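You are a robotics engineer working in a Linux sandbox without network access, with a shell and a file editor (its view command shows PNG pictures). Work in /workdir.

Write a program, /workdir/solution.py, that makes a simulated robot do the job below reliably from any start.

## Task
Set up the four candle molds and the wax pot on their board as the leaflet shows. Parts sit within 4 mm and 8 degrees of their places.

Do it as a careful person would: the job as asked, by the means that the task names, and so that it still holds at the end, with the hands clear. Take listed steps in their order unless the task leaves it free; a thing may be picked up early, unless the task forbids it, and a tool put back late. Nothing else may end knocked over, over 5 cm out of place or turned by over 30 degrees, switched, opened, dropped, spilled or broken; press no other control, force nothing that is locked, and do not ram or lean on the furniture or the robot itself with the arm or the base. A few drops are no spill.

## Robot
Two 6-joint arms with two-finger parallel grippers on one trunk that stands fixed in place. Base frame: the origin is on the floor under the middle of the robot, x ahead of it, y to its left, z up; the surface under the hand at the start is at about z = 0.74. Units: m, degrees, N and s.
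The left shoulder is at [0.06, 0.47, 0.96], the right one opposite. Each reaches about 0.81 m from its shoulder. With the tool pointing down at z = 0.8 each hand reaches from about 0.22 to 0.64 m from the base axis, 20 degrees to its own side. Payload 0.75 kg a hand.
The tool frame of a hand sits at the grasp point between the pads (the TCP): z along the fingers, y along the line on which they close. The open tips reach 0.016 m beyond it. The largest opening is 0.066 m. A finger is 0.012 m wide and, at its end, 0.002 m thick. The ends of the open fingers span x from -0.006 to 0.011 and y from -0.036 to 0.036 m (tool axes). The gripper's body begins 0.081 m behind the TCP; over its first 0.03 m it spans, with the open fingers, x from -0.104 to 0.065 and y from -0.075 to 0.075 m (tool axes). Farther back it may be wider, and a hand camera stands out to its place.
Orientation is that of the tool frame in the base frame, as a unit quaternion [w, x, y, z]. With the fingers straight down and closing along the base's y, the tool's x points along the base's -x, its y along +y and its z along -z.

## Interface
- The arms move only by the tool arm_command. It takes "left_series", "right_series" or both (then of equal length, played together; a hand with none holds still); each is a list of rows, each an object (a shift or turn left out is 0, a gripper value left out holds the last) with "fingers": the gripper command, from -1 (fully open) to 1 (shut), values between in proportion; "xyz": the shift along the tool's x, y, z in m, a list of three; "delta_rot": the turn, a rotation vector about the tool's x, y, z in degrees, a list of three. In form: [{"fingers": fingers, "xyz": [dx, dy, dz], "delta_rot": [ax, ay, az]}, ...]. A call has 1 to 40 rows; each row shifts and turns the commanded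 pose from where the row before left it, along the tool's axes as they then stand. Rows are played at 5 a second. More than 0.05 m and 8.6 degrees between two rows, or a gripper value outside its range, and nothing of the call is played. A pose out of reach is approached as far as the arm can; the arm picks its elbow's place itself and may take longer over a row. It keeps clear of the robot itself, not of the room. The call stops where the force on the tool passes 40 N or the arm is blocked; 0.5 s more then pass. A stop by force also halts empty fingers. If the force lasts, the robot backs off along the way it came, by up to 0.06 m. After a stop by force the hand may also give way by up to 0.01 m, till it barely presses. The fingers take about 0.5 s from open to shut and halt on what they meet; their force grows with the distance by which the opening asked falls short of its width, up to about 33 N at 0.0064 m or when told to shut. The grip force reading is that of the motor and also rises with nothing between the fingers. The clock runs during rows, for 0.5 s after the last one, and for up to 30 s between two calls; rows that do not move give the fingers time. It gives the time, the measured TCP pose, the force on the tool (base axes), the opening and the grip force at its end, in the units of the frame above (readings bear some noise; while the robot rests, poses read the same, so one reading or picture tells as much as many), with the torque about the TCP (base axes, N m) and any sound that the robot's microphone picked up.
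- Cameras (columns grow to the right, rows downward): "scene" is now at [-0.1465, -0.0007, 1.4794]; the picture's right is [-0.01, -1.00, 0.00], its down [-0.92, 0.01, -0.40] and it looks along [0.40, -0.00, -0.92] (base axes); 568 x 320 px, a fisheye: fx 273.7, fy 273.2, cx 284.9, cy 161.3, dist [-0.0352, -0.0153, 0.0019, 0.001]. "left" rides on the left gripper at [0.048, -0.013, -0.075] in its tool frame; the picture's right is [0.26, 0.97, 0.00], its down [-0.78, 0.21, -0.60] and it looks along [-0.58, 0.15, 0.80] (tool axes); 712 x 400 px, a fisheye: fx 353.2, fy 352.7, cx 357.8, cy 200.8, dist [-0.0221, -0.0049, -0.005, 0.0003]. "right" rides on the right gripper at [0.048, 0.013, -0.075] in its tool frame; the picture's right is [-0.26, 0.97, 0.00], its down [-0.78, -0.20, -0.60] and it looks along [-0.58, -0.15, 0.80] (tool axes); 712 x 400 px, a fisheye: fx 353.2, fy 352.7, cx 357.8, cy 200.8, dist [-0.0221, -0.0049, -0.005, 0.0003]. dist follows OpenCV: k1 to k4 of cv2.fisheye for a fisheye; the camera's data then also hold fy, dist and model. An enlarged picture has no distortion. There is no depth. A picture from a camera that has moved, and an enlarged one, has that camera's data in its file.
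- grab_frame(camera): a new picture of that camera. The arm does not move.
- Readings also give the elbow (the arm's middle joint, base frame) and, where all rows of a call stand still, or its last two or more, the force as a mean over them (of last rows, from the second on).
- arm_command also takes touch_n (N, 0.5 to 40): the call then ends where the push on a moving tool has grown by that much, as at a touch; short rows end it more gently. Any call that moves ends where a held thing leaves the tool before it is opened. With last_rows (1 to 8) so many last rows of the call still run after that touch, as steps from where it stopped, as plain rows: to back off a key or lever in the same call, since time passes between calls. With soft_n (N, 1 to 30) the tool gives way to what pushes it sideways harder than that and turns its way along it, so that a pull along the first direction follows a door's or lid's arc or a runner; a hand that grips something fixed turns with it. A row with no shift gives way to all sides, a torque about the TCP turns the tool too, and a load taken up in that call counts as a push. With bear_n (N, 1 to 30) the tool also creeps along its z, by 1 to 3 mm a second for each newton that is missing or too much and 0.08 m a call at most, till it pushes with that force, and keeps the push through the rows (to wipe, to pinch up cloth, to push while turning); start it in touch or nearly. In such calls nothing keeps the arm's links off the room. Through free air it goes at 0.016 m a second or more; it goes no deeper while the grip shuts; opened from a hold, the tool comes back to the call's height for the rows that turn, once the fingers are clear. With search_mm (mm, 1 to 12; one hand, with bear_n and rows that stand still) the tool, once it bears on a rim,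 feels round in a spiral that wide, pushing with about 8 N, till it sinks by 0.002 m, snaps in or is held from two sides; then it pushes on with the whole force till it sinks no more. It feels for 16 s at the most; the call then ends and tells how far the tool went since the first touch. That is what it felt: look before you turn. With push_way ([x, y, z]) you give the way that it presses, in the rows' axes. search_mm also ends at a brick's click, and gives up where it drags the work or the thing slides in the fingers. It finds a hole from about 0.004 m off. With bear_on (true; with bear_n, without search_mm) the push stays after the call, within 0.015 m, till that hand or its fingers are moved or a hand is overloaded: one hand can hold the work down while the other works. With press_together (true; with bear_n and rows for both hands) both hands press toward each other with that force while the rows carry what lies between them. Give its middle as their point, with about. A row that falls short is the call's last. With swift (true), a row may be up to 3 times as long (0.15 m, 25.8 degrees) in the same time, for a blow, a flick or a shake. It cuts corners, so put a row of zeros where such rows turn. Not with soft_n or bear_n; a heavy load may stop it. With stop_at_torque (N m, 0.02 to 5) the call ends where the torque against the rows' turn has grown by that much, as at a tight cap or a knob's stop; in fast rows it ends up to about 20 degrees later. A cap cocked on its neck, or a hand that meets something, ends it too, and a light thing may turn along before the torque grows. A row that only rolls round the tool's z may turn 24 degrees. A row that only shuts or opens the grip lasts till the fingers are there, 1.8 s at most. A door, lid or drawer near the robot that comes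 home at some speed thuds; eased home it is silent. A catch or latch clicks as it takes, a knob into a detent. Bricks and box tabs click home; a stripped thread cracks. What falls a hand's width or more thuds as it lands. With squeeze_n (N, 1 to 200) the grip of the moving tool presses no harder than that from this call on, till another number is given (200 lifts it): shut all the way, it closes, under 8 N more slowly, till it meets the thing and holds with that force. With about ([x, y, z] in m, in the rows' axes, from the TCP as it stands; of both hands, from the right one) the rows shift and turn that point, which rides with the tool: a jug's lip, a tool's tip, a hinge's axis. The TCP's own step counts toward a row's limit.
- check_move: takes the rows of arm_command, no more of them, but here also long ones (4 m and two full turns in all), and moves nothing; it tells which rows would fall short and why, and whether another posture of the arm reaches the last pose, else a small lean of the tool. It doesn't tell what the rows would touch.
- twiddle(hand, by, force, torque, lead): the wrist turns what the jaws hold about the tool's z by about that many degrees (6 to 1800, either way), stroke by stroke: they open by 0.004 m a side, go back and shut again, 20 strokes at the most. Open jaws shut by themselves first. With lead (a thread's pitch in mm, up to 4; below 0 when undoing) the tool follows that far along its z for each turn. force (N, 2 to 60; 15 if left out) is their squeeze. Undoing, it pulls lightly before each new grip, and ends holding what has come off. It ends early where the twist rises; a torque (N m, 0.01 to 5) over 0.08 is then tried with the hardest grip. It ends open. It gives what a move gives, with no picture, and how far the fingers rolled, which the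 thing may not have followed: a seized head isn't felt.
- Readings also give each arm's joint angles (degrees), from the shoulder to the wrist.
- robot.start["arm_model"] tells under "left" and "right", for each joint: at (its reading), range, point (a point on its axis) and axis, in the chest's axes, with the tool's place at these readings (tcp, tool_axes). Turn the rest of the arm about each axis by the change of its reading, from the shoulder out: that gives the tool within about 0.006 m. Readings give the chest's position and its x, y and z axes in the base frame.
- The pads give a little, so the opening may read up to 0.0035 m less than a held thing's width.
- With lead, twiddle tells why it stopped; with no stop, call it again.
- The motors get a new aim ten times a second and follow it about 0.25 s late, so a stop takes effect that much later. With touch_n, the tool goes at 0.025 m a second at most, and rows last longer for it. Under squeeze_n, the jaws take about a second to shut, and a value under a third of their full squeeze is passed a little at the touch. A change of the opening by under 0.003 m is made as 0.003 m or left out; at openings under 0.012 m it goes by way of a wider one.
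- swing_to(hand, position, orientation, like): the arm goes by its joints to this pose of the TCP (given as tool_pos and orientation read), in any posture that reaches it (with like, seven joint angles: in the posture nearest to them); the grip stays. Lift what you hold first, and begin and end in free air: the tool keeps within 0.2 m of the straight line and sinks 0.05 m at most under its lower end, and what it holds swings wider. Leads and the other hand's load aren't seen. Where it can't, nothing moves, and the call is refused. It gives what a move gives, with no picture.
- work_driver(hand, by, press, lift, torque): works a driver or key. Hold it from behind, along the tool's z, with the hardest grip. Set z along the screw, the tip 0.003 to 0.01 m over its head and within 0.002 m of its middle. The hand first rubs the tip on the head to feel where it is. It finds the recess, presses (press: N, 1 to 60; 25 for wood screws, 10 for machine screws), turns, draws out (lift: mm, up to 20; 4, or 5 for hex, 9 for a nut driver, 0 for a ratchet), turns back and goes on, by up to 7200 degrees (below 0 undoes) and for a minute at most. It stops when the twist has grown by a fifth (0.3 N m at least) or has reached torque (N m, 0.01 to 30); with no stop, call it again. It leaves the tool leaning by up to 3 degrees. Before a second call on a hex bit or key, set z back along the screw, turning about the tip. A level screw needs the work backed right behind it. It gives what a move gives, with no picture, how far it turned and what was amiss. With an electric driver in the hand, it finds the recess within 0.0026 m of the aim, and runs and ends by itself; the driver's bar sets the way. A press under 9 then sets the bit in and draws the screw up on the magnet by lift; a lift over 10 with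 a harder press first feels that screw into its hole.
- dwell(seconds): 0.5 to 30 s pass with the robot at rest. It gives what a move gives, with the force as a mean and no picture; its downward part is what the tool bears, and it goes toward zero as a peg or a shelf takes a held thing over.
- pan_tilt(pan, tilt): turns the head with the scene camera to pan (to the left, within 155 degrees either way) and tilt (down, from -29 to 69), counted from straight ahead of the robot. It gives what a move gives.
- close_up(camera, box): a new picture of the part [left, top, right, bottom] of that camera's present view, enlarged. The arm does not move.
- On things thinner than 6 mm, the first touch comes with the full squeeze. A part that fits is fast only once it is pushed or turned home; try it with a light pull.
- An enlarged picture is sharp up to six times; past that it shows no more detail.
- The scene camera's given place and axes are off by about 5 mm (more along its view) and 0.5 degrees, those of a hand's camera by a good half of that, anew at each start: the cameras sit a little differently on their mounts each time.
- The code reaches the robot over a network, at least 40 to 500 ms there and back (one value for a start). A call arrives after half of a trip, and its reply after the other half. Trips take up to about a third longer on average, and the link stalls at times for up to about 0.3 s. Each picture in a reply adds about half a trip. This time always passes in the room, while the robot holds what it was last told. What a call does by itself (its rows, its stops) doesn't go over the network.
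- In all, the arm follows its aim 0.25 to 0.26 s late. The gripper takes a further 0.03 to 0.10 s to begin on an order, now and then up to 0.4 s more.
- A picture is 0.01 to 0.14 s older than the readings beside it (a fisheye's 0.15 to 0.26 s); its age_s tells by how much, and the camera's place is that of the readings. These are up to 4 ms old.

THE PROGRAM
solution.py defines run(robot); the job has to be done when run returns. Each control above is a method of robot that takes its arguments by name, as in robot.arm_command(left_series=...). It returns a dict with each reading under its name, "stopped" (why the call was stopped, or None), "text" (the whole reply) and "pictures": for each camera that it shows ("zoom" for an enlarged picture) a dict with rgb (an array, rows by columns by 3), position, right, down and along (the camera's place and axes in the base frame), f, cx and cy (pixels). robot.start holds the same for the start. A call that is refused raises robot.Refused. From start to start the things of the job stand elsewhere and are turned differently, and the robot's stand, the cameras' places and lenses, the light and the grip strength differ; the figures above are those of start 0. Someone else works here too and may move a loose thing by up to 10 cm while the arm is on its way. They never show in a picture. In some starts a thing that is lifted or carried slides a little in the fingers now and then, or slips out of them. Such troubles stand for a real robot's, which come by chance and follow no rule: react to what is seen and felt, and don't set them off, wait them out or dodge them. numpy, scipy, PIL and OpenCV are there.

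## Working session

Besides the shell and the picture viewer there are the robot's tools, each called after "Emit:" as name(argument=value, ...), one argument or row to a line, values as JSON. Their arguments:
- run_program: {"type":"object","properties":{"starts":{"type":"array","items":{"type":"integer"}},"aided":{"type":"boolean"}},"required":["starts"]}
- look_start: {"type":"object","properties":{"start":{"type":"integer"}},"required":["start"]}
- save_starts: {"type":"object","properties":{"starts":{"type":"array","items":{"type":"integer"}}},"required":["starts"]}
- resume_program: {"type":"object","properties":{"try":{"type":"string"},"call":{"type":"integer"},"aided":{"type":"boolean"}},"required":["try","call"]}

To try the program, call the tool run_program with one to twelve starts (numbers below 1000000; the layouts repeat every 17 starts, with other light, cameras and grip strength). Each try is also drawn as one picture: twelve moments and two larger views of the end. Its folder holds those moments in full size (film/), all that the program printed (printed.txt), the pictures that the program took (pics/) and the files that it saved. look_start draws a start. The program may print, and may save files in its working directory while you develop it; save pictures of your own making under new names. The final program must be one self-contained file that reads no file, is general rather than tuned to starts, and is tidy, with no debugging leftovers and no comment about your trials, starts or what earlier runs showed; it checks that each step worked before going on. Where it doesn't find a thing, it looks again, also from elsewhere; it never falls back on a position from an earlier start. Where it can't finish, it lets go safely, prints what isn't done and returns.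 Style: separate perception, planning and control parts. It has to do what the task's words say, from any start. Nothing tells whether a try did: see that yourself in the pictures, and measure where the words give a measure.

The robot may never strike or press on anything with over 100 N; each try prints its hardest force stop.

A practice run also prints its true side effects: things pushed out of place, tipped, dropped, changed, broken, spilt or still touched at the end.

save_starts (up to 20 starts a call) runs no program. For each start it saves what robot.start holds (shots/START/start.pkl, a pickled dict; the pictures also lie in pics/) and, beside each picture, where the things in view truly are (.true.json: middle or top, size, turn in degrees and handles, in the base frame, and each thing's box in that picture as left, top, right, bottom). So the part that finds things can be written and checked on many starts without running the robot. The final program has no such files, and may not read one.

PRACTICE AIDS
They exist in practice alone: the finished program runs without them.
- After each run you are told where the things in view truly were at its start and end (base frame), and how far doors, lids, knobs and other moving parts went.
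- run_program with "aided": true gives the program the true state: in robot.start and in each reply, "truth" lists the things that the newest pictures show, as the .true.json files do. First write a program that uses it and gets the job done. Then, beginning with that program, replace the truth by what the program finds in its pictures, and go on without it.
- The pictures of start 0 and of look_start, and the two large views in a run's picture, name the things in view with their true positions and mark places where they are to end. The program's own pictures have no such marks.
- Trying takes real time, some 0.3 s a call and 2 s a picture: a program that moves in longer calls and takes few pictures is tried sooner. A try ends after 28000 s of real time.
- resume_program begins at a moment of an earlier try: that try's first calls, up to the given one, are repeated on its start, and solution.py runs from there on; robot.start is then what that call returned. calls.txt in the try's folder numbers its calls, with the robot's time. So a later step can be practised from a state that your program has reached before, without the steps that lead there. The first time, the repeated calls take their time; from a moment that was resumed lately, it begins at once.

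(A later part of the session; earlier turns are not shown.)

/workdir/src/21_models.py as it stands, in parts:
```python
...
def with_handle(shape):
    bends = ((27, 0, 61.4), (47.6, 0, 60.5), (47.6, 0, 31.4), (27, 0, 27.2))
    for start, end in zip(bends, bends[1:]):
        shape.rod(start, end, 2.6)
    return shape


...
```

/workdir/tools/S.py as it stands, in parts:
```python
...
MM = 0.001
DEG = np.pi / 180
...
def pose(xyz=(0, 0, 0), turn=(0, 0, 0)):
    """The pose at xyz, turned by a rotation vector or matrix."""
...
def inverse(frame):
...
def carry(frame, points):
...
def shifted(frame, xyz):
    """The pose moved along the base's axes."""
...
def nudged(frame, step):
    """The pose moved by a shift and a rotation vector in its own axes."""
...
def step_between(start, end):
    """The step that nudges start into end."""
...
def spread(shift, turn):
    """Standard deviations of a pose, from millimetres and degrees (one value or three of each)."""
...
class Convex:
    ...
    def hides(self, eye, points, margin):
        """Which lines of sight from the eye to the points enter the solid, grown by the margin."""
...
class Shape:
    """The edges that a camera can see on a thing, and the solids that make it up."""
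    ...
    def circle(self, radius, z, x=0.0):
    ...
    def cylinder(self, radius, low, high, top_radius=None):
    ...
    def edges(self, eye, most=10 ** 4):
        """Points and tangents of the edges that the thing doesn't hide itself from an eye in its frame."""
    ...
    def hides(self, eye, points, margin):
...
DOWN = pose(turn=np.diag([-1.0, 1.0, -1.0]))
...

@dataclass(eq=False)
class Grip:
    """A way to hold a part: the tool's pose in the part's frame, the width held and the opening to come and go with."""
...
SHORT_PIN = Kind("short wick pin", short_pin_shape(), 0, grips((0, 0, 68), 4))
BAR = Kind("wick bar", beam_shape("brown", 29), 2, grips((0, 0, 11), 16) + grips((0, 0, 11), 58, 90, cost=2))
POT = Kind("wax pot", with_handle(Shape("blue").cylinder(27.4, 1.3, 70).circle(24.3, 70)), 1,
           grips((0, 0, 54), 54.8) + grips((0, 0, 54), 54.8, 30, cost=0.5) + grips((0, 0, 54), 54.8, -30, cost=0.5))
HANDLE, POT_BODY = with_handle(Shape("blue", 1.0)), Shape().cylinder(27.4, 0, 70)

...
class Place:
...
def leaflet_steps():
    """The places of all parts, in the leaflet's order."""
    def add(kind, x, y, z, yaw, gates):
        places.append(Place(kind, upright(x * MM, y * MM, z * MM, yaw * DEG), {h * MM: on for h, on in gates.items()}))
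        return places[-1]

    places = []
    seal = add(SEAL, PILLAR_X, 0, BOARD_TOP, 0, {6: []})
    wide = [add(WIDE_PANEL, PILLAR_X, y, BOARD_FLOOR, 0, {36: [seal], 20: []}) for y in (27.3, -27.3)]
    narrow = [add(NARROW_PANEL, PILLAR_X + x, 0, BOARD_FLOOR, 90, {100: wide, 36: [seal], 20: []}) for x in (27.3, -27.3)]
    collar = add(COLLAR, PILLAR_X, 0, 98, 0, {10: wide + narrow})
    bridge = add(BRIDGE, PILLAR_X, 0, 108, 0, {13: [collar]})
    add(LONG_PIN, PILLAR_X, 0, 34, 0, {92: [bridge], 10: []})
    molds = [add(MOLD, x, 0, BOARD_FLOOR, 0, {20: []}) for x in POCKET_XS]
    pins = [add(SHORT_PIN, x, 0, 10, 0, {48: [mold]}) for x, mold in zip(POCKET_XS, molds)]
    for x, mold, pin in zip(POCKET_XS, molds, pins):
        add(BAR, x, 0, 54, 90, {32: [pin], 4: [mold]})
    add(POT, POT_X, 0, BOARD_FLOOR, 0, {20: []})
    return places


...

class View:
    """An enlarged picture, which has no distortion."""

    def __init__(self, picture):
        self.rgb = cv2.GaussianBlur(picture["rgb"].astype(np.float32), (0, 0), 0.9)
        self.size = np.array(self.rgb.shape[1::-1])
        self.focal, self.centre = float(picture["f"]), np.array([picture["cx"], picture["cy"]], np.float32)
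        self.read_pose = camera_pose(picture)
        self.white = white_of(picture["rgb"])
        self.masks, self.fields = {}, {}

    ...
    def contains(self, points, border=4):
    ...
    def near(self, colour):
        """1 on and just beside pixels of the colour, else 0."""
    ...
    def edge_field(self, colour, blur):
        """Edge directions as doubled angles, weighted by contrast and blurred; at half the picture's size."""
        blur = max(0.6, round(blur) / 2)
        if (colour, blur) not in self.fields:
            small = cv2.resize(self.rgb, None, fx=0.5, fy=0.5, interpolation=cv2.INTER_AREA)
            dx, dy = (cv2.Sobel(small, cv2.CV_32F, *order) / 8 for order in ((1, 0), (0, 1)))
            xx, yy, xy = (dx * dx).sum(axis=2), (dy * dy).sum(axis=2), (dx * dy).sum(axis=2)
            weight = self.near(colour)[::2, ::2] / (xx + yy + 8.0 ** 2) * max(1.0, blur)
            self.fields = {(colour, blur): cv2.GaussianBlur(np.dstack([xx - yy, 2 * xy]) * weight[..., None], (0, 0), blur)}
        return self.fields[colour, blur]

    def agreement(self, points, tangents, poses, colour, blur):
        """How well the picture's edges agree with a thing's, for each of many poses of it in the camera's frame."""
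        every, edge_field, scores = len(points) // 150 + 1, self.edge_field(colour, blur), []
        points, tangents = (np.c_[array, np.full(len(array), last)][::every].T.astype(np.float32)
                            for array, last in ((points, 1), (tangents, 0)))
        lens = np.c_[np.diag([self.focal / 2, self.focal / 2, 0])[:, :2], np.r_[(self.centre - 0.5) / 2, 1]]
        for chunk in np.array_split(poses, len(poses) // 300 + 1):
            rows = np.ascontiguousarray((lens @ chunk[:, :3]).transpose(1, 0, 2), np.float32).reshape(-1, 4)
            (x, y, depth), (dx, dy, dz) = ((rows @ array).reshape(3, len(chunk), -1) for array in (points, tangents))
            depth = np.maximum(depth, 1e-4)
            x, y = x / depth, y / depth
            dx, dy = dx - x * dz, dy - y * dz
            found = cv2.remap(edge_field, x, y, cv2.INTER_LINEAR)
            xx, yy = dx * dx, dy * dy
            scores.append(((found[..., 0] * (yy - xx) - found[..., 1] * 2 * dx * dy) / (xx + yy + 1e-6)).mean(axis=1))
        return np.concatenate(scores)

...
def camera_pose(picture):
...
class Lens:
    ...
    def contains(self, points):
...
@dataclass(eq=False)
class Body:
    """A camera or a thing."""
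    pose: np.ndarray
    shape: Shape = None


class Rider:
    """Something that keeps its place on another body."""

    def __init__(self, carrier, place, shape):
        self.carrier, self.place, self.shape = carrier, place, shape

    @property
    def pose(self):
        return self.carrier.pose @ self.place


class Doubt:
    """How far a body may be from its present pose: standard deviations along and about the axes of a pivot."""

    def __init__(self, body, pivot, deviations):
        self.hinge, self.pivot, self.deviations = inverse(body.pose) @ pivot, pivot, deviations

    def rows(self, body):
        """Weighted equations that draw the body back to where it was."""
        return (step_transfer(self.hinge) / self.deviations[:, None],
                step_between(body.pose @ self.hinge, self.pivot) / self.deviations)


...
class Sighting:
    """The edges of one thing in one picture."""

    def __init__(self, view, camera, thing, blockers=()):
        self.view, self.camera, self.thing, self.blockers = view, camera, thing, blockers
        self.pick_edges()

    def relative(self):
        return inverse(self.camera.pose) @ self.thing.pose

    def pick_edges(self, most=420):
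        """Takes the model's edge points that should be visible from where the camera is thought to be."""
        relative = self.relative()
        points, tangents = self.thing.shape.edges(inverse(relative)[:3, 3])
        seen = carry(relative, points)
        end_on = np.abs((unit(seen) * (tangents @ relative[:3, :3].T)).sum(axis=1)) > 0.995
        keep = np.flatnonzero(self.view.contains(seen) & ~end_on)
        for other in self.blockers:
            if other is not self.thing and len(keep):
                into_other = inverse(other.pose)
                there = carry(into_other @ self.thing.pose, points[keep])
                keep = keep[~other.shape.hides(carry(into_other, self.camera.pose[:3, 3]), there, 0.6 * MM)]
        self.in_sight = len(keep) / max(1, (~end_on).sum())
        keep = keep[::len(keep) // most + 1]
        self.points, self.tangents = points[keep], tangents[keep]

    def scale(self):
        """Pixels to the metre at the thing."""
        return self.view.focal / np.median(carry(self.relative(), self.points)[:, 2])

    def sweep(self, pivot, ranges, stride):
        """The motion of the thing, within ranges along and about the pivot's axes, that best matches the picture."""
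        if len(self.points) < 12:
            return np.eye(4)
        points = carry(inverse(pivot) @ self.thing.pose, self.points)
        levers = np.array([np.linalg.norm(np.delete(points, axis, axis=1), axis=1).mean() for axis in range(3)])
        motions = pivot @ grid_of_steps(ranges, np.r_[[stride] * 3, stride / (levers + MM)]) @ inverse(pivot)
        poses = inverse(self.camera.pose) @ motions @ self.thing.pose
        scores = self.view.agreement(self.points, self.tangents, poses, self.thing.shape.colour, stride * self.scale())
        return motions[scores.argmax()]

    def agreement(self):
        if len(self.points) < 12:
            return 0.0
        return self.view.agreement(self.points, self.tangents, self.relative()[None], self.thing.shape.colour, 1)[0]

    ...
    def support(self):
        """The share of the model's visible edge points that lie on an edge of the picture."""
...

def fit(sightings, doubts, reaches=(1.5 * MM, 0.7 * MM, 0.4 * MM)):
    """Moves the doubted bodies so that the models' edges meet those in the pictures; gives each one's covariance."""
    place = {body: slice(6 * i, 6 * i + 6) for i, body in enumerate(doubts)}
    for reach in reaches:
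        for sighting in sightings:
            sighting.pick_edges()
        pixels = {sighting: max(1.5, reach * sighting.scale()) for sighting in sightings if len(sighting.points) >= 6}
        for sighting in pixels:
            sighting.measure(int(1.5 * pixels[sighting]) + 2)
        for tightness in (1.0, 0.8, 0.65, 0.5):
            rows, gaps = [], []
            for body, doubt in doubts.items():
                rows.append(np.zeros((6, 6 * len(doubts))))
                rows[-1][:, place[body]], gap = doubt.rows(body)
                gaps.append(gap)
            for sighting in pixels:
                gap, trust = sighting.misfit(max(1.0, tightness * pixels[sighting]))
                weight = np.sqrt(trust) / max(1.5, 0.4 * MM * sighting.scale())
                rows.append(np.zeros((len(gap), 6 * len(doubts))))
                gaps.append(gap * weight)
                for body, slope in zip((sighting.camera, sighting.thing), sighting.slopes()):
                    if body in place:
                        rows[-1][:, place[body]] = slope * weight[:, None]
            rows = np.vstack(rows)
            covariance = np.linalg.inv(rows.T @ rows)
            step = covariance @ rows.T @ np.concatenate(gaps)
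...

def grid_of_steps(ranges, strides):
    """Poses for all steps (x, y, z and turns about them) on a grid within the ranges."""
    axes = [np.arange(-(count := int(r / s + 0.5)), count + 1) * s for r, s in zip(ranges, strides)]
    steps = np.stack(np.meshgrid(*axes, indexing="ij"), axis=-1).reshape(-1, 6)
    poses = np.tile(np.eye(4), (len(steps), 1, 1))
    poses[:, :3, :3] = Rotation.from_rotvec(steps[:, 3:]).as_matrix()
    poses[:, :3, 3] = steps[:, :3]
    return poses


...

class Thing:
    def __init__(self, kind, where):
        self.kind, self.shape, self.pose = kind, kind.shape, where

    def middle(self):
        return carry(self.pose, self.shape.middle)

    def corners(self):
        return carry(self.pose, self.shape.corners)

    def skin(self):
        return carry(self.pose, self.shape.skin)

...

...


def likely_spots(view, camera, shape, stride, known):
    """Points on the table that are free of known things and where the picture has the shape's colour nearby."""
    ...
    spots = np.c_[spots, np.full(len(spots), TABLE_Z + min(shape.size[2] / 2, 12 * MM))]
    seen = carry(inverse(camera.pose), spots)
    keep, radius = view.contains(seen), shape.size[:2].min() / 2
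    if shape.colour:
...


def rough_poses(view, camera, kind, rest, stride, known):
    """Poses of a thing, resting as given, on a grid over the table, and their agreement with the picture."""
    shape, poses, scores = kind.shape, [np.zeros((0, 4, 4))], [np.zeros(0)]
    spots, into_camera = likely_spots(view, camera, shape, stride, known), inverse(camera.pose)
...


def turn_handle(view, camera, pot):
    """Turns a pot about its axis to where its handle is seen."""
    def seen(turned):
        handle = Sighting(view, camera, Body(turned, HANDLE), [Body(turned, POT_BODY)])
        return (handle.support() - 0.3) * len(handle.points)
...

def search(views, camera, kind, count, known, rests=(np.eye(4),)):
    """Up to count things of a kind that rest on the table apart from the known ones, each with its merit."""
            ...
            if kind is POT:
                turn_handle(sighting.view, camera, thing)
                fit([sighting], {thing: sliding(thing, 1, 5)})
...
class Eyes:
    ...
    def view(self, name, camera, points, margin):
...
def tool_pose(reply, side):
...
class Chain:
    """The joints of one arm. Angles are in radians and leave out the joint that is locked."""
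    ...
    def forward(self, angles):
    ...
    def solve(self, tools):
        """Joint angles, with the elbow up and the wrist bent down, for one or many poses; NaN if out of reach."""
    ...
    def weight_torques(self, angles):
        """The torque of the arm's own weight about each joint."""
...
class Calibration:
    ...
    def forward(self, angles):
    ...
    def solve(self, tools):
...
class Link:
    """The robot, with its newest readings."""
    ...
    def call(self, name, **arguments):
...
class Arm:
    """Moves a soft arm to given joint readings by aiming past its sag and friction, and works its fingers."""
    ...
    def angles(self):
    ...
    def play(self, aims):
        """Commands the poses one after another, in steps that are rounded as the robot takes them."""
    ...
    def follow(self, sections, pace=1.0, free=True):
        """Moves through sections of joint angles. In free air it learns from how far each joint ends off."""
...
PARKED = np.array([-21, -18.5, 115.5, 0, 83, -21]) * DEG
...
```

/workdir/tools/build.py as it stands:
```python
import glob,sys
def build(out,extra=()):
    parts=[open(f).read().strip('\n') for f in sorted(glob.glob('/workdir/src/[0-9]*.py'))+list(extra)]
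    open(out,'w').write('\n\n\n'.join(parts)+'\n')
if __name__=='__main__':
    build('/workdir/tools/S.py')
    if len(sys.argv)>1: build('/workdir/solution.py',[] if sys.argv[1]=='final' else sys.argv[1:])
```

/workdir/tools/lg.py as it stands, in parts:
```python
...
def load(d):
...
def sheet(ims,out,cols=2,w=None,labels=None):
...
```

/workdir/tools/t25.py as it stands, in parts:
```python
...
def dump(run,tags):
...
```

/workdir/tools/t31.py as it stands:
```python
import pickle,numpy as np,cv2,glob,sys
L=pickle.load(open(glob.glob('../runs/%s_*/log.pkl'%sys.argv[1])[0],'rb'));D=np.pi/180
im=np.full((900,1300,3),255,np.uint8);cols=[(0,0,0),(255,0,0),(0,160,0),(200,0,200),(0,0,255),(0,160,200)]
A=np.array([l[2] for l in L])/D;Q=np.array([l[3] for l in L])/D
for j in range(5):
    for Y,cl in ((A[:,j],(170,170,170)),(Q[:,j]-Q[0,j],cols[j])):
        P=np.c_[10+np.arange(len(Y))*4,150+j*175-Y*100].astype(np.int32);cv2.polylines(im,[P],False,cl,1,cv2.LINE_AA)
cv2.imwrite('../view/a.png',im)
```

```bash
cd /workdir/tools; tail -22 ../runs/021_start17/trace.txt | cut -c1-200 | grep -v set_f; ls ../runs/021_start17/ov | tail -7 | tr '\n' ' '; ls ../runs/021_start22/ov | tail -1; python3 - <<'E'
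import glob,cv2
from lg import sheet
f=sorted(glob.glob('../runs/021_start17/ov/*'))
fs=[f[-6],f[-5],f[-3],f[-1],sorted(glob.glob('../runs/021_start22/ov/*'))[-1],sorted(glob.glob('../runs/021_start35/ov/*'))[-1]]
sheet([cv2.imread(x)[:,:,::-1] for x in fs],'/workdir/view/a.png',3,520,[x[-18:] for x in fs])
E
```

```text
 267  547.5     WATCH r dT(0.4 0.5 -0.1)0.1 b0.99/284 0.1s 
 270  550.9     WATCH r dT(0.1 0.0 -0.1)0.1 b0.98/309 | wick b 0.96/196 @(72.9 1.7 54.0)(-0.7 0.4 -90.4) ERR (0.3 0.3 0.0) yaw 0.6 tilt 0.8/0 0.2s 
 270  550.9 fill wax pot (152.0 0.0 8.0)
 270  550.9   take r lean5 c0.8 w55 q[ -7  14 125   9  36 -35]
 272  558.4     FIND_PART r dT(0.1 -0.0 -4.3)0.3 | wax po 0.93/362 @(522.9 -164.4 0.0)(0.0 0.0 -73.5)  0.2s 
 273  560.2     settle n1 off(-0.1 -0.0 -0.1) 0.1 F[-1  0 -1]
 280  570.4     settle n6 off(0.8 -0.5 0.2) 0.2 F[ 1  0 -1]
 283  574.0     CHECK_LOAD r dT(0.0 0.0 0.0)0.0 L0.90/369 dh(0.1 -0.5 -1.0)(-0.2 -0.1 0.1) @(522.8 -165.9 32.8)(0.1 0.2 -73.8)  0.2s 
 283  574.0   insert r lean5 c0.1 w55 q[ 35  57  44   9  76 -62]
 285  583.9     enter (20.0)
 286  583.9       WATCH r dT(-0.0 -0.1 -1.4)0.2 L0.00/0 dh(0.0 0.2 0.0)(0.1 -0.1 -0.2) @(151.6 -1.4 39.9)(0.0 0.5 -0.1)  b0.99/251 0.3s 
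 290  589.9       settle n4 off(-0.5 0.5 0.7) 0.3 F[ 6  4 -1]
 291  589.9       WATCH r dT(0.6 0.1 1.8)0.1 L0.00/0 dh(-0.0 0.0 -0.0)(0.0 0.0 0.0) @(151.3 0.3 33.5)(0.1 0.0 0.3)  b0.99/273 0.3s 
 293  593.3       settle n2 off(-0.1 -0.3 0.7) 0.3 F[ 3  1 -2]
 294  594.9       lower n1 off(0.4 -0.4 2.8) @(152.5 0.4 25.8)(0.1 0.1 0.1) F[-6 -4 -3]
 295  596.5       lower n1 off(0.3 -0.2 0.5) @(152.2 0.3 20.5)(0.1 -0.0 -0.0) F[-3 -2 -2]
 297  599.7     lower n2 off(0.7 0.1 6.6) @(152.0 0.7 12.1)(0.2 -0.1 -0.2) F[-10  -8  -3]
 298  599.7     WATCH r dT(0.2 0.0 -0.1)0.1 b0.98/222 0.1s 
 301  602.9     WATCH r dT(-0.3 0.5 -0.2)0.1 b0.97/256 | wax po 0.36/306 @(152.7 -0.7 7.9)(-1.4 1.0 -0.1)  0.2s 
0270_watch.jpg 0272_find_part.jpg 0283_check_load.jpg 0286_watch.jpg 0291_watch.jpg 0298_watch.jpg 0301_watch.jpg 0087_find_part.jpg
```

View /workdir/view/a.png

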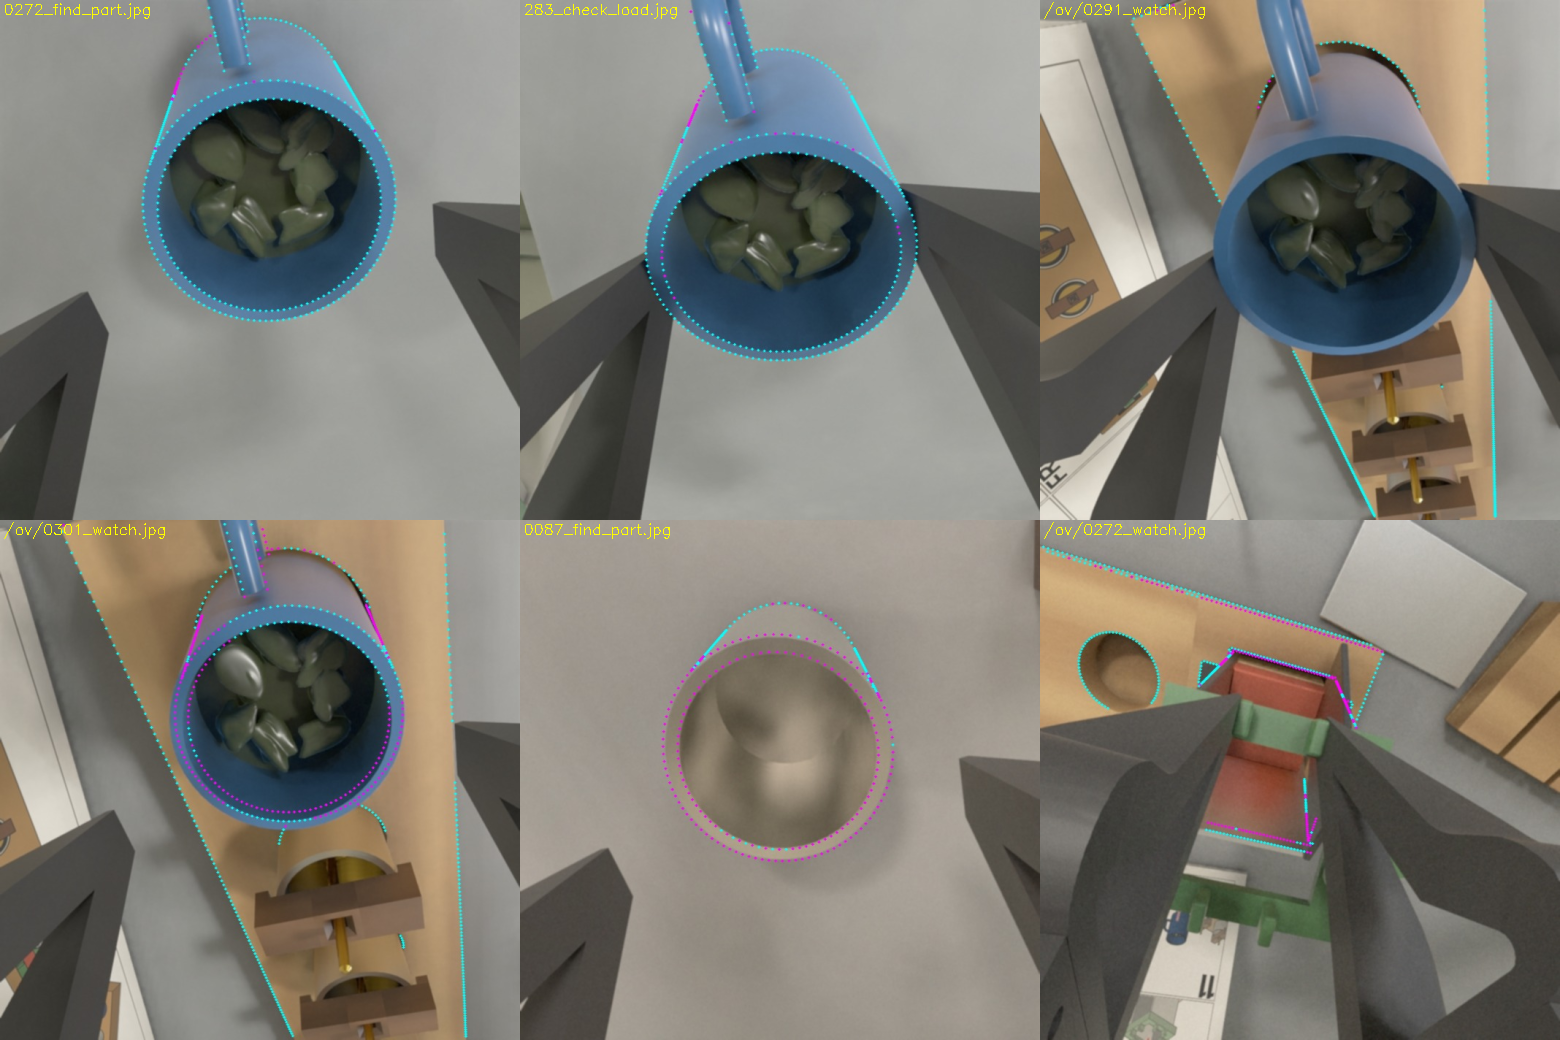

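```bash
cd /workdir/tools; cat > t33.py <<'E'
from S import *
import pickle,glob,sys
np.set_printoptions(precision=2,suppress=True,linewidth=200)
st=pickle.load(open('../shots/0/start.pkl','rb'))
def moves(pat):
    M=[]
    for d in sorted(glob.glob('../runs/%s*/calls.pkl'%pat)):
        L=pickle.load(open(d,'rb'));ch={h:Chain(st,h) for h in('left','right')};aim={};prev=None
        for i,(n,a,e) in enumerate(L):
            if n=='swing_to':
                w,x,y,z=a['orientation'];aim[a['hand']]=pose(a['position'],Rotation.from_quat([x,y,z,w]).as_matrix())
            if n=='arm_command':
                h=list(a)[0].split('_')[0];c=ch[h];A=[]
                if h not in aim: continue
                for r in a[h+'_series']:
                    if 'xyz' in r: aim[h]=nudged(aim[h],np.r_[r['xyz'],np.array(r['delta_rot'])*DEG]);A.append(aim[h])
                if e['stopped']: aim.pop(h)
                elif 3<len(A)<40 and prev:
                    U=c.solve(np.array(A));q=c.solve(tool_pose(e,h));q0=c.solve(tool_pose(prev,h));tq=c.weight_torques(q)
                    M.append(dict(run=d.split('/')[2],i=i+1,h=h,q=q,q0=q0,tq=tq,U=U,lead=U[-2]-U[-1],res=q-U[-1]-Arm.SOFTNESS*tq,n=len(A),F=np.array(e[h+'_wrist_force']),w=e[h+'_width']))
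            if 'left_tool_pos' in e: prev=e
    return M
if __name__=='__main__':
    M=moves(sys.argv[1]);M=[m for m in M if m['F'][2]<1.5];print(len(M))
    R=np.array([m['res'] for m in M])/DEG;Ld=np.array([m['lead'] for m in M])/DEG;H=np.sign(Ld)*(abs(Ld)>0.06);T=np.array([m['tq'] for m in M])
    D=np.array([m['U'][-1]+Arm.SOFTNESS*m['tq']-m['q0'] for m in M])/DEG;G=np.array([m['run']+m['h'] for m in M])
    for j in range(6):
        r=R[:,j].copy()
        print('j%d'%(j+1),'run means',np.array([np.median(r[G==g]) for g in sorted(set(G))]),'lead %.2f'%abs(Ld[H[:,j]!=0,j]).mean())
        for g in set(G): r[G==g]-=np.median(r[G==g])
        for h in(-1,1):
            print('   h%+d'%h,' '.join('[%.1f-%.1f] %5.2f±%.2f(%3d)'%(lo,hi,np.median(r[k]),r[k].std(),k.sum()) for lo,hi in((0,.2),(.2,.5),(.5,1.2),(1.2,4),(4,200)) for k in [(H[:,j]==h)&(abs(D[:,j])>=lo)&(abs(D[:,j])<hi)] if k.sum()>2))
        k=H[:,j]!=0;X=np.c_[np.ones(len(r)),T[:,j],H[:,j],H[:,j]*abs(T[:,j])][k];b=np.linalg.lstsq(X,r[k],rcond=None)[0];print('   fit 1,tq,h,h|tq|',b,'tq range',np.percentile(T[:,j],(5,95)),'sd %.2f'%(r[k]-X@b).std())
E
python3 t33.py 021
```

```text
665
j1 run means [ 0.01  0.01 -0.02 -0.    0.03 -0.01 -0.01  0.01 -0.01  0.01  0.01  0.02] lead 0.12
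   h-1 [0.0-0.2]  0.03±0.07(179) [0.2-0.5]  0.03±0.12( 16) [0.5-1.2] -0.02±0.09( 14) [1.2-4.0]  0.02±0.04(  6) [4.0-200.0]  0.01±0.10( 61)
   h+1 [0.0-0.2] -0.02±0.07(193) [0.2-0.5] -0.12±0.15( 32) [0.5-1.2] -0.51±0.34( 22) [1.2-4.0] -0.01±0.05(  3) [4.0-200.0] -0.02±0.08( 58)
   fit 1,tq,h,h|tq| [-0.02  0.   -0.04  0.  ] tq range [0. 0.] sd 0.13
j2 run means [0.2  0.21 0.22 0.27 0.28 0.19 0.14 0.23 0.18 0.34 0.16 0.32] lead 0.87
   h-1 [0.0-0.2] -0.11±0.17( 23) [0.2-0.5]  0.04±0.12( 85) [0.5-1.2] -0.01±0.24( 26) [1.2-4.0]  0.02±0.16( 39) [4.0-200.0]  0.00±0.17( 81)
   h+1 [0.0-0.2]  0.00±0.17(142) [0.2-0.5]  0.06±0.27( 69) [0.5-1.2] -0.03±0.29( 47) [1.2-4.0] -0.01±0.14( 58) [4.0-200.0]  0.01±0.19( 57)
   fit 1,tq,h,h|tq| [-0.1   0.01 -0.11  0.01] tq range [4.32 9.48] sd 0.19
j3 run means [-0.04 -0.   -0.14 -0.09 -0.1  -0.06  0.03 -0.05 -0.08 -0.16  0.04 -0.25] lead 0.38
   h-1 [0.0-0.2]  0.00±0.24( 51) [0.2-0.5]  0.05±0.25( 47) [0.5-1.2]  0.04±0.40( 44) [1.2-4.0]  0.03±0.34( 44) [4.0-200.0] -0.01±0.56( 39)
   h+1 [0.0-0.2]  0.03±0.26( 66) [0.2-0.5]  0.00±0.27( 83) [0.5-1.2] -0.08±0.30( 97) [1.2-4.0] -0.03±0.37( 75) [4.0-200.0] -0.01±0.24( 98)
   fit 1,tq,h,h|tq| [ 0.08 -0.03 -0.22  0.07] tq range [2.58 3.61] sd 0.32
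j4 run means [-0.05  0.01 -0.03 -0.06 -0.06 -0.01 -0.05 -0.06 -0.02  0.07 -0.05 -0.  ] lead 0.14
   h-1 [0.0-0.2] -0.01±0.11(116) [0.2-0.5]  0.02±0.12( 31) [0.5-1.2]  0.01±0.14( 18) [1.2-4.0] -0.04±0.13( 14) [4.0-200.0]  0.01±0.13( 35)
   h+1 [0.0-0.2] -0.01±0.12(125) [0.2-0.5] -0.11±0.16( 69) [0.5-1.2] -0.01±0.16( 10) [1.2-4.0]  0.06±0.11( 13) [4.0-200.0]  0.02±0.15( 40)
   fit 1,tq,h,h|tq| [-0.01 -0.02 -0.01  0.01] tq range [-0.14  0.18] sd 0.14
j5 run means [ 0.03  0.01  0.13 -0.02  0.04  0.01  0.    0.08 -0.   -0.   -0.05  0.1 ] lead 0.19
   h-1 [0.0-0.2] -0.02±0.21( 63) [0.2-0.5] -0.01±0.25( 54) [0.5-1.2]  0.01±0.23( 75) [1.2-4.0]  0.01±0.26(144) [4.0-200.0] -0.01±0.21( 92)
   h+1 [0.0-0.2]  0.04±0.25( 37) [0.2-0.5] -0.01±0.23( 51) [0.5-1.2]  0.06±0.38( 16) [1.2-4.0]  0.16±0.24( 21) [4.0-200.0]  0.00±0.30( 75)
   fit 1,tq,h,h|tq| [ 0.01 -0.19  0.   -0.03] tq range [-0.05  0.21] sd 0.25
j6 run means [ 0.03 -0.02 -0.06  0.03 -0.02 -0.04  0.04  0.07 -0.01 -0.05  0.03 -0.03] lead 0.20
   h-1 [0.0-0.2] -0.01±0.10( 73) [0.2-0.5] -0.00±0.18( 66) [0.5-1.2] -0.02±0.21( 15) [1.2-4.0]  0.02±0.10( 12) [4.0-200.0] -0.03±0.22( 65)
   h+1 [0.0-0.2] -0.02±0.16( 66) [0.2-0.5] -0.01±0.21( 75) [0.5-1.2]  0.02±0.23( 16) [1.2-4.0] -0.06±0.17( 13) [4.0-200.0]  0.05±0.15( 60)
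   fit 1,tq,h,h|tq| [-0.01  1.2   0.01  1.25] tq range [-0.  0.] sd 0.18
```

```bash
cd /workdir/tools; cat > exp12.py <<'E'
import pickle,os
def run(robot):
    link=Link(robot);arm=Arm(link,'left');o=Arm(link,'right');log=[];c=arm.chain
    o.follow([np.linspace(o.angles(),PARKED,30)[1:]])
    T0=shifted(DOWN,(0.45,0.2,0.92))
    arm.follow([np.linspace(arm.angles(),c.solve(T0),30)[1:]]);u=c.solve(arm.aim)
    try:
        for mode in ('spin','swing','touch','none'):
          for j,d in ((4,0.06),(2,0.06)):
            for s in np.r_[np.arange(1,21),np.arange(19,-1,-1)]:
                v=u.copy();v[j]+=s*d*DEG*(mode!='none')
                if mode=='spin' or mode=='none' and j==4: arm.play([c.forward(v+(0,0,0,0,0,3*DEG))]+[c.forward(v)]*2)
                elif mode=='none': arm.play([c.forward(v+(0,0,0,0,0,0.1*DEG))]+[c.forward(v)]*2)
                elif mode=='touch':
                    step=step_between(arm.aim,c.forward(v));sh,tu=step[:3].round(4),(step[3:]/DEG).round(2);arm.aim=nudged(arm.aim,np.r_[sh,tu*DEG])
                    link.call('arm_command',left_series=[{'xyz':sh.tolist(),'delta_rot':tu.tolist()},{},{}],touch_n=40)
                else:
                    T=c.forward(v);x,y,z,w=Rotation.from_matrix(T[:3,:3]).as_quat().tolist()
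                    link.call('swing_to',hand='left',position=T[:3,3].tolist(),orientation=[w,x,y,z]);arm.aim=T
                e=link.readings
                log.append((j,s*d,c.solve(arm.aim)-u,arm.angles()-u,e['left_wrist_force'],e['left_moment'],e['left_joint angles'],e['t']))
    finally: pickle.dump(log,open('log.pkl','wb'))
E
python3 build.py exp12.py
```

```text
(no output)
```

Emit:
run_program(
  starts=[17],
)

```text
start 17: the program ran to its end; ended at 359 s after 324 calls; force stops 0; side effects: none; picture: runs/022_start17/film.png
truly, at the start (base frame, m): mold board middle [0.508, 0.045, 0.757], turned -84.0 degrees; floor seal middle [0.369, 0.117, 0.748], turned -171.0 degrees; side panel middle [0.502, 0.432, 0.794], turned 2.0 degrees; side panel middle [0.503, 0.39, 0.794], turned 2.0 degrees; side panel middle [0.504, 0.348, 0.794], turned 2.0 degrees; side panel middle [0.506, 0.306, 0.794], turned 2.0 degrees; clamp collar middle [0.291, 0.22, 0.752], turned -100.0 degrees; long bridge middle [0.449, 0.535, 0.749], turned -179.0 degrees; long wick pin middle [0.291, 0.44, 0.801], turned -110.0 degrees; votive mold middle [0.384, -0.288, 0.765], turned 55.0 degrees; short wick pin middle [0.364, -0.109, 0.78], turned -2.0 degrees; wick bar middle [0.318, -0.229, 0.749], turned -96.0 degrees; votive mold middle [0.528, -0.323, 0.765], turned -150.0 degrees; short wick pin middle [0.289, -0.152, 0.78], turned -134.0 degrees; wick bar middle [0.425, -0.409, 0.749], turned -49.0 degrees; votive mold middle [0.489, -0.219, 0.765], turned 165.0 degrees
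truly, at the end (base frame, m): mold board middle [0.508, 0.045, 0.757], turned -84.0 degrees; floor seal middle [0.369, 0.117, 0.748], turned -171.0 degrees; side panel middle [0.502, 0.432, 0.794], turned 2.0 degrees; side panel middle [0.503, 0.39, 0.794], turned 2.0 degrees; side panel middle [0.504, 0.348, 0.794], turned 2.0 degrees; side panel middle [0.506, 0.306, 0.794], turned 2.0 degrees; clamp collar middle [0.291, 0.22, 0.752], turned -100.0 degrees; long bridge middle [0.449, 0.535, 0.749], turned -179.0 degrees; long wick pin middle [0.291, 0.44, 0.801], turned -110.0 degrees; votive mold middle [0.384, -0.288, 0.765], turned 55.0 degrees; short wick pin middle [0.364, -0.109, 0.78], turned -2.0 degrees; wick bar middle [0.318, -0.229, 0.749], turned -96.0 degrees; votive mold middle [0.528, -0.323, 0.765], turned -150.0 degrees; short wick pin middle [0.289, -0.152, 0.78], turned -134.0 degrees; wick bar middle [0.425, -0.409, 0.749], turned -49.0 degrees; votive mold middle [0.489, -0.219, 0.765], turned 165.0 degrees
```

```bash
cd /workdir/tools; python3 t31.py 022
```

```text
(no output)
```

View /workdir/view/a.png

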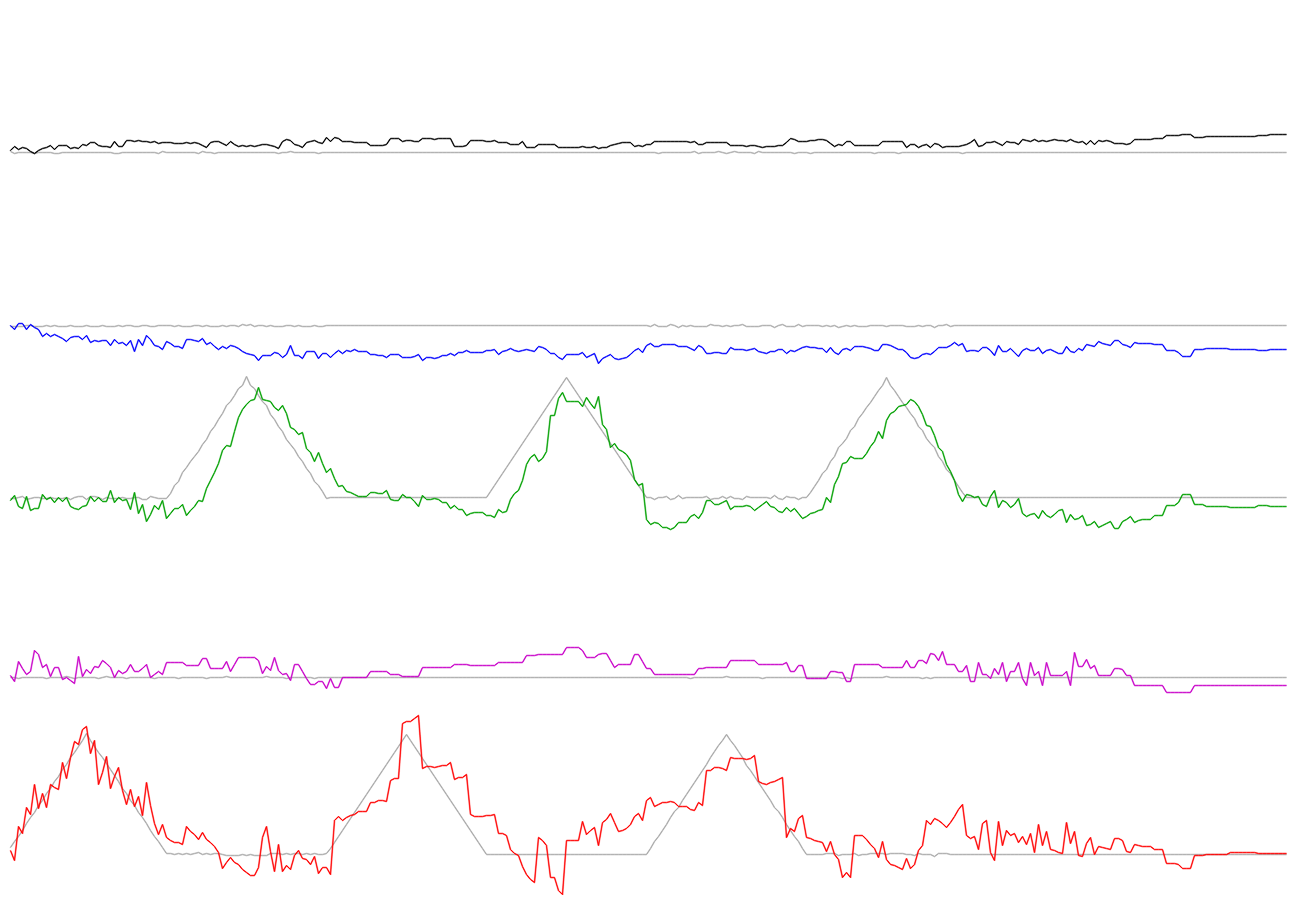

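```bash
cd /workdir/tools; cat rp.py; cat lg.py | head -30; ls ../runs/021_start39/pics | head -30 | tr '\n' ' '; head -30 ../runs/021_start39/calls.txt | cut -c1-110
```

```text
import sys,glob,pickle,json,os,types
sys.path.insert(0,'/workdir/tools')
import build;build.build('/workdir/tools/SD.py',['/workdir/tools/dbg.py'])
from SD import *
import SD
from lg import sheet
class Run:
    Refused=RuntimeError
    def __init__(s,name):
        s.d=glob.glob('/workdir/runs/%s*'%name)[0];s.log=pickle.load(open(s.d+'/calls.pkl','rb'))
        s.pics=sorted(glob.glob(s.d+'/pics/*_zoom.png'));s.zi={};k=0
        for i,(n,a,e) in enumerate(s.log):
            if n=='close_up': s.zi[i]=k;k+=1
        s.i=0
    def reply(s,i):
        n,a,e=s.log[i];e=dict(e);e['pictures']={c:dict(p) for c,p in e['pictures'].items()}
        for c,p in e['pictures'].items():
            p['rgb']=(cv2.imdecode(p['png'],1) if p.get('png') is not None else cv2.imread(s.pics[s.zi[i]] if c=='zoom' else s.d+'/pics/000_%s.png'%c))[:,:,::-1].copy()
        return e
    def __getattr__(s,name):
        if name.startswith('_') or name=='start': raise AttributeError(name)
        def f(**a):
            assert s.log[s.i][0]==name,(s.i,s.log[s.i][0],name);s.i+=1;return s.reply(s.i-1)
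        return f
    def state(s,n):
        f=glob.glob(s.d+'/snap/%04d_*.pkl'%n);f=[x for x in f if 'fill' not in x][0]
        J,a,k=thaw(open(f,'rb').read(),s);s.i=n-1;DBG.job=J;DBG.n=n-1;DBG.out=sys.stdout;DBG.snap=False
        for m,_,e in s.log[:n]:
            if e.get('truth'):
                DBG.last=e['truth'];true_board() if J.scene.board else None
        return J,os.path.basename(f)[5:-4],a,k
    def redo(s,n):
        J,name,a,k=s.state(n);os.chdir('/workdir/tools')
        try: getattr(J.eyes,name)(*a,**k)
        except Trouble as e: print('   trouble',e)
        return J
import pickle,cv2,numpy as np
def load(d):
    L=pickle.load(open(d+'/log.pkl','rb'))
    for l in L['log']:
        l['pic']['rgb']=cv2.imdecode(l['pic']['png'],1)[:,:,::-1].copy()
    return L
def sheet(ims,out,cols=2,w=None,labels=None):
    if w: ims=[cv2.resize(i,(w,int(i.shape[0]*w/i.shape[1])),interpolation=cv2.INTER_AREA if w<i.shape[1] else cv2.INTER_CUBIC) for i in ims]
    H=max(i.shape[0] for i in ims);W=max(i.shape[1] for i in ims)
    m=np.zeros((H*((len(ims)+cols-1)//cols),W*cols,3),np.uint8)
    for k,i in enumerate(ims):
        i=np.ascontiguousarray(i).copy()
        if labels: cv2.putText(i,str(labels[k]),(3,14),0,0.5,(255,255,0),1)
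        m[(k//cols)*H:(k//cols)*H+i.shape[0],(k%cols)*W:(k%cols)*W+i.shape[1]]=i
    cv2.imwrite(out,m[:,:,::-1])
def show(L,idx,out,cols=2,w=None,gamma=1):
    sheet([(255*(L['log'][i]['pic']['rgb']/255.)**gamma).astype(np.uint8) for i in idx],out,cols,w,[f"{i} {L['log'][i]['tag']}" for i in idx])
000_left.json 000_left.png 000_right.json 000_right.png 000_scene.json 000_scene.png 004_zoom.json 004_zoom.png 008_zoom.json 008_zoom.png 010_scene.json 010_scene.png 011_zoom.json 011_zoom.png 012_zoom.json 012_zoom.png 013_zoom.json 013_zoom.png 016_zoom.json 016_zoom.png 019_zoom.json 019_zoom.png 022_zoom.json 022_zoom.png 025_zoom.json 025_zoom.png 028_zoom.json 028_zoom.png 033_zoom.json 033_zoom.png 1 0.9 s swing_to
2 6.2 s arm_command
3 6.3 s close_up
4 7.4 s swing_to
5 13.1 s arm_command
6 13.2 s close_up
7 14.8 s pan_tilt
8 15.0 s grab_frame
9 15.2 s close_up
10 15.5 s close_up
11 15.8 s close_up
12 36.0 s arm_command
13 36.2 s close_up
14 42.6 s arm_command
15 42.7 s close_up
16 51.0 s arm_command
17 51.1 s close_up
18 57.7 s arm_command
19 57.8 s close_up
20 64.7 s arm_command
21 64.9 s close_up
22 70.8 s arm_command
23 76.3 s arm_command
24 76.5 s close_up
25 86.2 s arm_command
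26 89.3 s arm_command
27 89.5 s close_up
28 99.0 s arm_command
29 99.8 s arm_command
30 100.0 s close_up
```

```bash
cd /workdir; cp -r src /tmp/src_v1; cat > tools/ed.py <<'E'
def sub(p,a,b,new):
    p='/workdir/'+p;s=open(p).read();i=s.index(a);j=s.index(b,i) if b else len(s);open(p,'w').write(s[:i]+new+s[j:])
def rep(p,a,b,n=1):
    p='/workdir/'+p;s=open(p).read();assert s.count(a)==n or n==0 and a in s,(a,s.count(a));open(p,'w').write(s.replace(a,b))
V,SE,EY,PL,CO,JO,KI,MO,SH,GE,KN=['src/%s.py'%n for n in '30_view 31_search 32_eyes 50_plan 60_control 70_job 22_kinds 21_models 20_shape 10_geometry 40_kin'.split()];DB='tools/dbg.py'
E
cd tools; python3 - <<'E'
from ed import *
rep(V,'''    def __init__(self, picture):
        self.rgb =''','''    def __init__(self, picture, camera):
        self.camera = camera
        self.rgb =''')
rep(V,"        self.read_pose = camera_pose(picture)\n","")
rep(V,"weight = self.near(colour)[::2, ::2] / (xx + yy + 8.0 ** 2) * max(1.0, blur)","weight = self.near(colour)[::2, ::2] / (xx + yy + FAINT + 12 * np.median(xx + yy)) * max(1.0, blur)")
rep(V,"            scores.append(((found[..., 0] * (yy - xx) - found[..., 1] * 2 * dx * dy) / (xx + yy + 1e-6)).mean(axis=1))",
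"            matches = (found[..., 0] * (yy - xx) - found[..., 1] * 2 * dx * dy) / (xx + yy + 1e-6)\n            scores.append(np.clip(matches, -0.2, 0.8).mean(axis=1))")
rep(V,'''

class View:''','''
FAINT = 3.0 ** 2


class View:''')
sub(V,"@dataclass(eq=False)\nclass Body:","class Doubt:",'''class Body:
    """A camera or a thing. If it has a base, it keeps its local pose on that as the base moves."""

    def __init__(self, local, shape=None, base=None):
        self.local, self.shape, self.base = local, shape, base

    @property
    def pose(self):
        return self.base.pose @ self.local if self.base else self.local

    @pose.setter
    def pose(self, where):
        self.local = inverse(self.base.pose) @ where if self.base else where

    def put_on(self, base):
        where, self.base = self.pose, base
        self.pose = where


''')
sub(V,"    def __init__(self, view, camera, thing, blockers=()):","    def relative(",'''    def __init__(self, view, thing, blockers=()):
        self.view, self.camera, self.thing, self.blockers = view, view.camera, thing, blockers
        self.pick_edges()

''')
sub(V,"    def pick_edges(self","    def scale(",'''    def pick_edges(self, most=420):
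        """Takes the model's edge points that should be visible, spread evenly over their length in the picture."""
        relative = self.relative()
        points, tangents = self.thing.shape.edges(inverse(relative)[:3, 3])
        seen = carry(relative, points)
        lengths = np.linalg.norm(np.cross(seen, tangents @ relative[:3, :3].T), axis=1) / (seen ** 2).sum(axis=1)
        keep = np.flatnonzero(self.view.contains(seen))
        for other in self.blockers:
            if other is not self.thing and len(keep):
                into_other = inverse(other.pose)
                there = carry(into_other @ self.thing.pose, points[keep])
                keep = keep[~other.shape.hides(carry(into_other, self.camera.pose[:3, 3]), there, 0.6 * MM)]
        self.in_sight = lengths[keep].sum() / (lengths.sum() + 1e-9)
        if len(keep):
            spacing = max(np.percentile(lengths[keep], 70), lengths[keep].sum() / most)
            keep = keep[np.diff(np.cumsum(lengths[keep]) // spacing, prepend=-1) > 0]
        self.points, self.tangents = points[keep], tangents[keep]

''')
sub(V,"    def sweep(self","    def agreement(self):",'''    def sweep(self, pivot, play, finest=0.5 * MM, tries=8000):
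        """The motion of the thing, within its play along and about the pivot's axes, that best matches the picture.

        A coarse grid of motions is tried, then ever finer ones round the best few; a small motion wins a tie.
        """
        if len(self.points) < 12:
            return np.eye(4)
        at_pivot, seen_from = inverse(pivot) @ self.thing.pose, inverse(self.camera.pose) @ pivot
        points = carry(at_pivot, self.points)
        levers = np.r_[1, 1, 1, [np.linalg.norm(np.delete(points, axis, axis=1), axis=1).mean() + MM for axis in range(3)]]
        stride = finest
        while np.prod(2 * np.round(play * levers / stride) + 1) > tries:
            stride *= 1.1
        steps = grid(play, stride / levers)
        while True:
            scores = self.view.agreement(self.points, self.tangents, seen_from @ poses_of(steps) @ at_pivot,
                                         self.thing.shape.colour, stride * self.scale())
            scores -= 0.03 * ((steps / (play + 1e-9)) ** 2).sum(axis=1)
            if stride <= finest:
                return pivot @ poses_of(steps[[scores.argmax()]])[0] @ inverse(pivot)
            best = peaks(steps * levers / stride, scores, 1.5, 14)
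            stride *= 0.6
            steps = (steps[best, None] + grid(np.minimum(play, stride / levers), stride / levers)).reshape(-1, 6)

    def find(self, pivot, play, start=None):
        """Moves the thing, within its play along and about the pivot's axes, to where it is seen; gives the support."""
        doubt = Doubt(self.thing, pivot, play / 2.5 + spread(0.05, 0.02))
        self.pick_edges()
        self.thing.pose = self.sweep(pivot, play) @ self.thing.pose
        fit([self], {self.thing: doubt})
        return self.support()

''')
rep(V,"def find(self, pivot, play, start=None)","def find(self, pivot, play)")
rep(V,"reaches=(1.5 * MM, 0.7 * MM, 0.4 * MM)","reaches=(1 * MM, 0.6 * MM, 0.35 * MM)")
rep(V,"weight = np.sqrt(trust) / max(1.5, 0.4 * MM * sighting.scale())","weight = np.sqrt(trust * min(1.0, 60 / len(gap))) / max(1.5, 0.4 * MM * sighting.scale())")
sub(V,"def grid_of_steps",None,'''def grid(ranges, strides):
    """All points on a grid within the ranges on both sides of zero."""
    axes = [np.arange(-count, count + 1) * stride for count, stride in zip(np.round(ranges / strides), strides)]
    return np.stack(np.meshgrid(*axes, indexing="ij"), axis=-1).reshape(-1, len(axes))


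def poses_of(steps):
    poses = np.tile(np.eye(4), (len(steps), 1, 1))
    poses[:, :3, :3], poses[:, :3, 3] = Rotation.from_rotvec(steps[:, 3:]).as_matrix(), steps[:, :3]
    return poses


def peaks(points, scores, radius, count):
    """The indices of the points with the best scores, no two of them within the radius."""
    order, best = np.argsort(-scores)[:5000], []
    while len(order) and len(best) < count:
        best.append(order[0])
        order = order[np.linalg.norm(points[order] - points[order[0]], axis=1) > radius]
    return best
''')
rep(SE,'''class Thing:
    def __init__(self, kind, where):
        self.kind, self.shape, self.pose = kind, kind.shape, where
''','''class Thing(Body):
    def __init__(self, kind, local, base=None):
        super().__init__(local, kind.shape, base)
        self.kind = kind
''')
rep(SE,"def likely_spots(view, camera, shape","def likely_spots(view, shape");rep(SE,"carry(inverse(camera.pose), spots)","carry(inverse(view.camera.pose), spots)")
rep(SE,"def rough_poses(view, camera, kind","def rough_poses(view, kind")
rep(SE,"    shape, poses, scores = kind.shape, [","    camera, shape, poses, scores = view.camera, kind.shape, [")
rep(SE,"likely_spots(view, camera, shape","likely_spots(view, shape");rep(SE,"def turn_handle(view, camera, pot)","def turn_handle(view, pot)")
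rep(SE,"Sighting(view, camera, ","Sighting(view, ",0);rep(SE,"def search(views, camera, kind","def search(views, kind");rep(SE,"rough_poses(view, camera, kind","rough_poses(view, kind")
rep(SE,"turn_handle(sighting.view, camera, thing)","turn_handle(sighting.view, thing)")
rep(KI,'Shape("blue").cylinder(27.4, 1.3, 70).circle(24.3, 70)','Shape("blue").cylinder(27.4, 1.3, 74).circle(24.3, 74)')
rep(KI,"(0, 0, 54), 54.8","(0, 0, 58), 54.8",3);rep(KI,"Shape().cylinder(27.4, 0, 70)","Shape().cylinder(27.4, 0, 74)")
rep(MO,"((27, 0, 61.4), (47.6, 0, 60.5), (47.6, 0, 31.4), (27, 0, 27.2))","((27, 0, 65.4), (47.6, 0, 64.5), (47.6, 0, 35.4), (27, 0, 31.2))")
rep(KI,"add(SHORT_PIN, x, 0, 10, 0, {48: [mold]})","add(SHORT_PIN, x, 0, 12, 0, {46: [mold]})");rep(KI,"{32: [pin], 4: [mold]}","{38: [pin], 4: [mold]}")
E
cat > t34.py <<'E'
# zoomed look at panel tops / pot for model refinement
import cv2,glob,numpy as np,pickle
from lg import sheet
def pic(run,n):
    d=glob.glob('/workdir/runs/%s*'%run)[0];L=pickle.load(open(d+'/calls.pkl','rb'));k=sum(l[0]=='close_up' for l in L[:n-1])
    return cv2.imread(sorted(glob.glob(d+'/pics/*_zoom.png'))[k])[:,:,::-1]
if __name__=='__main__':
    a=pic('021_start34',54);b=pic('021_start34',119);c=pic('021_start34',126)
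    g=lambda im:(255*(im/255.)**0.7).astype(np.uint8)
    sheet([g(a[70:190,350:470]),g(a[380:500,260:380]),g(b[90:210,350:470]),g(b[380:500,260:380]),g(a[40:160,90:210]),g(c[90:250,350:510])],'../view/a.png',3,400)
E
python3 t34.py
```

```text
(no output)
```

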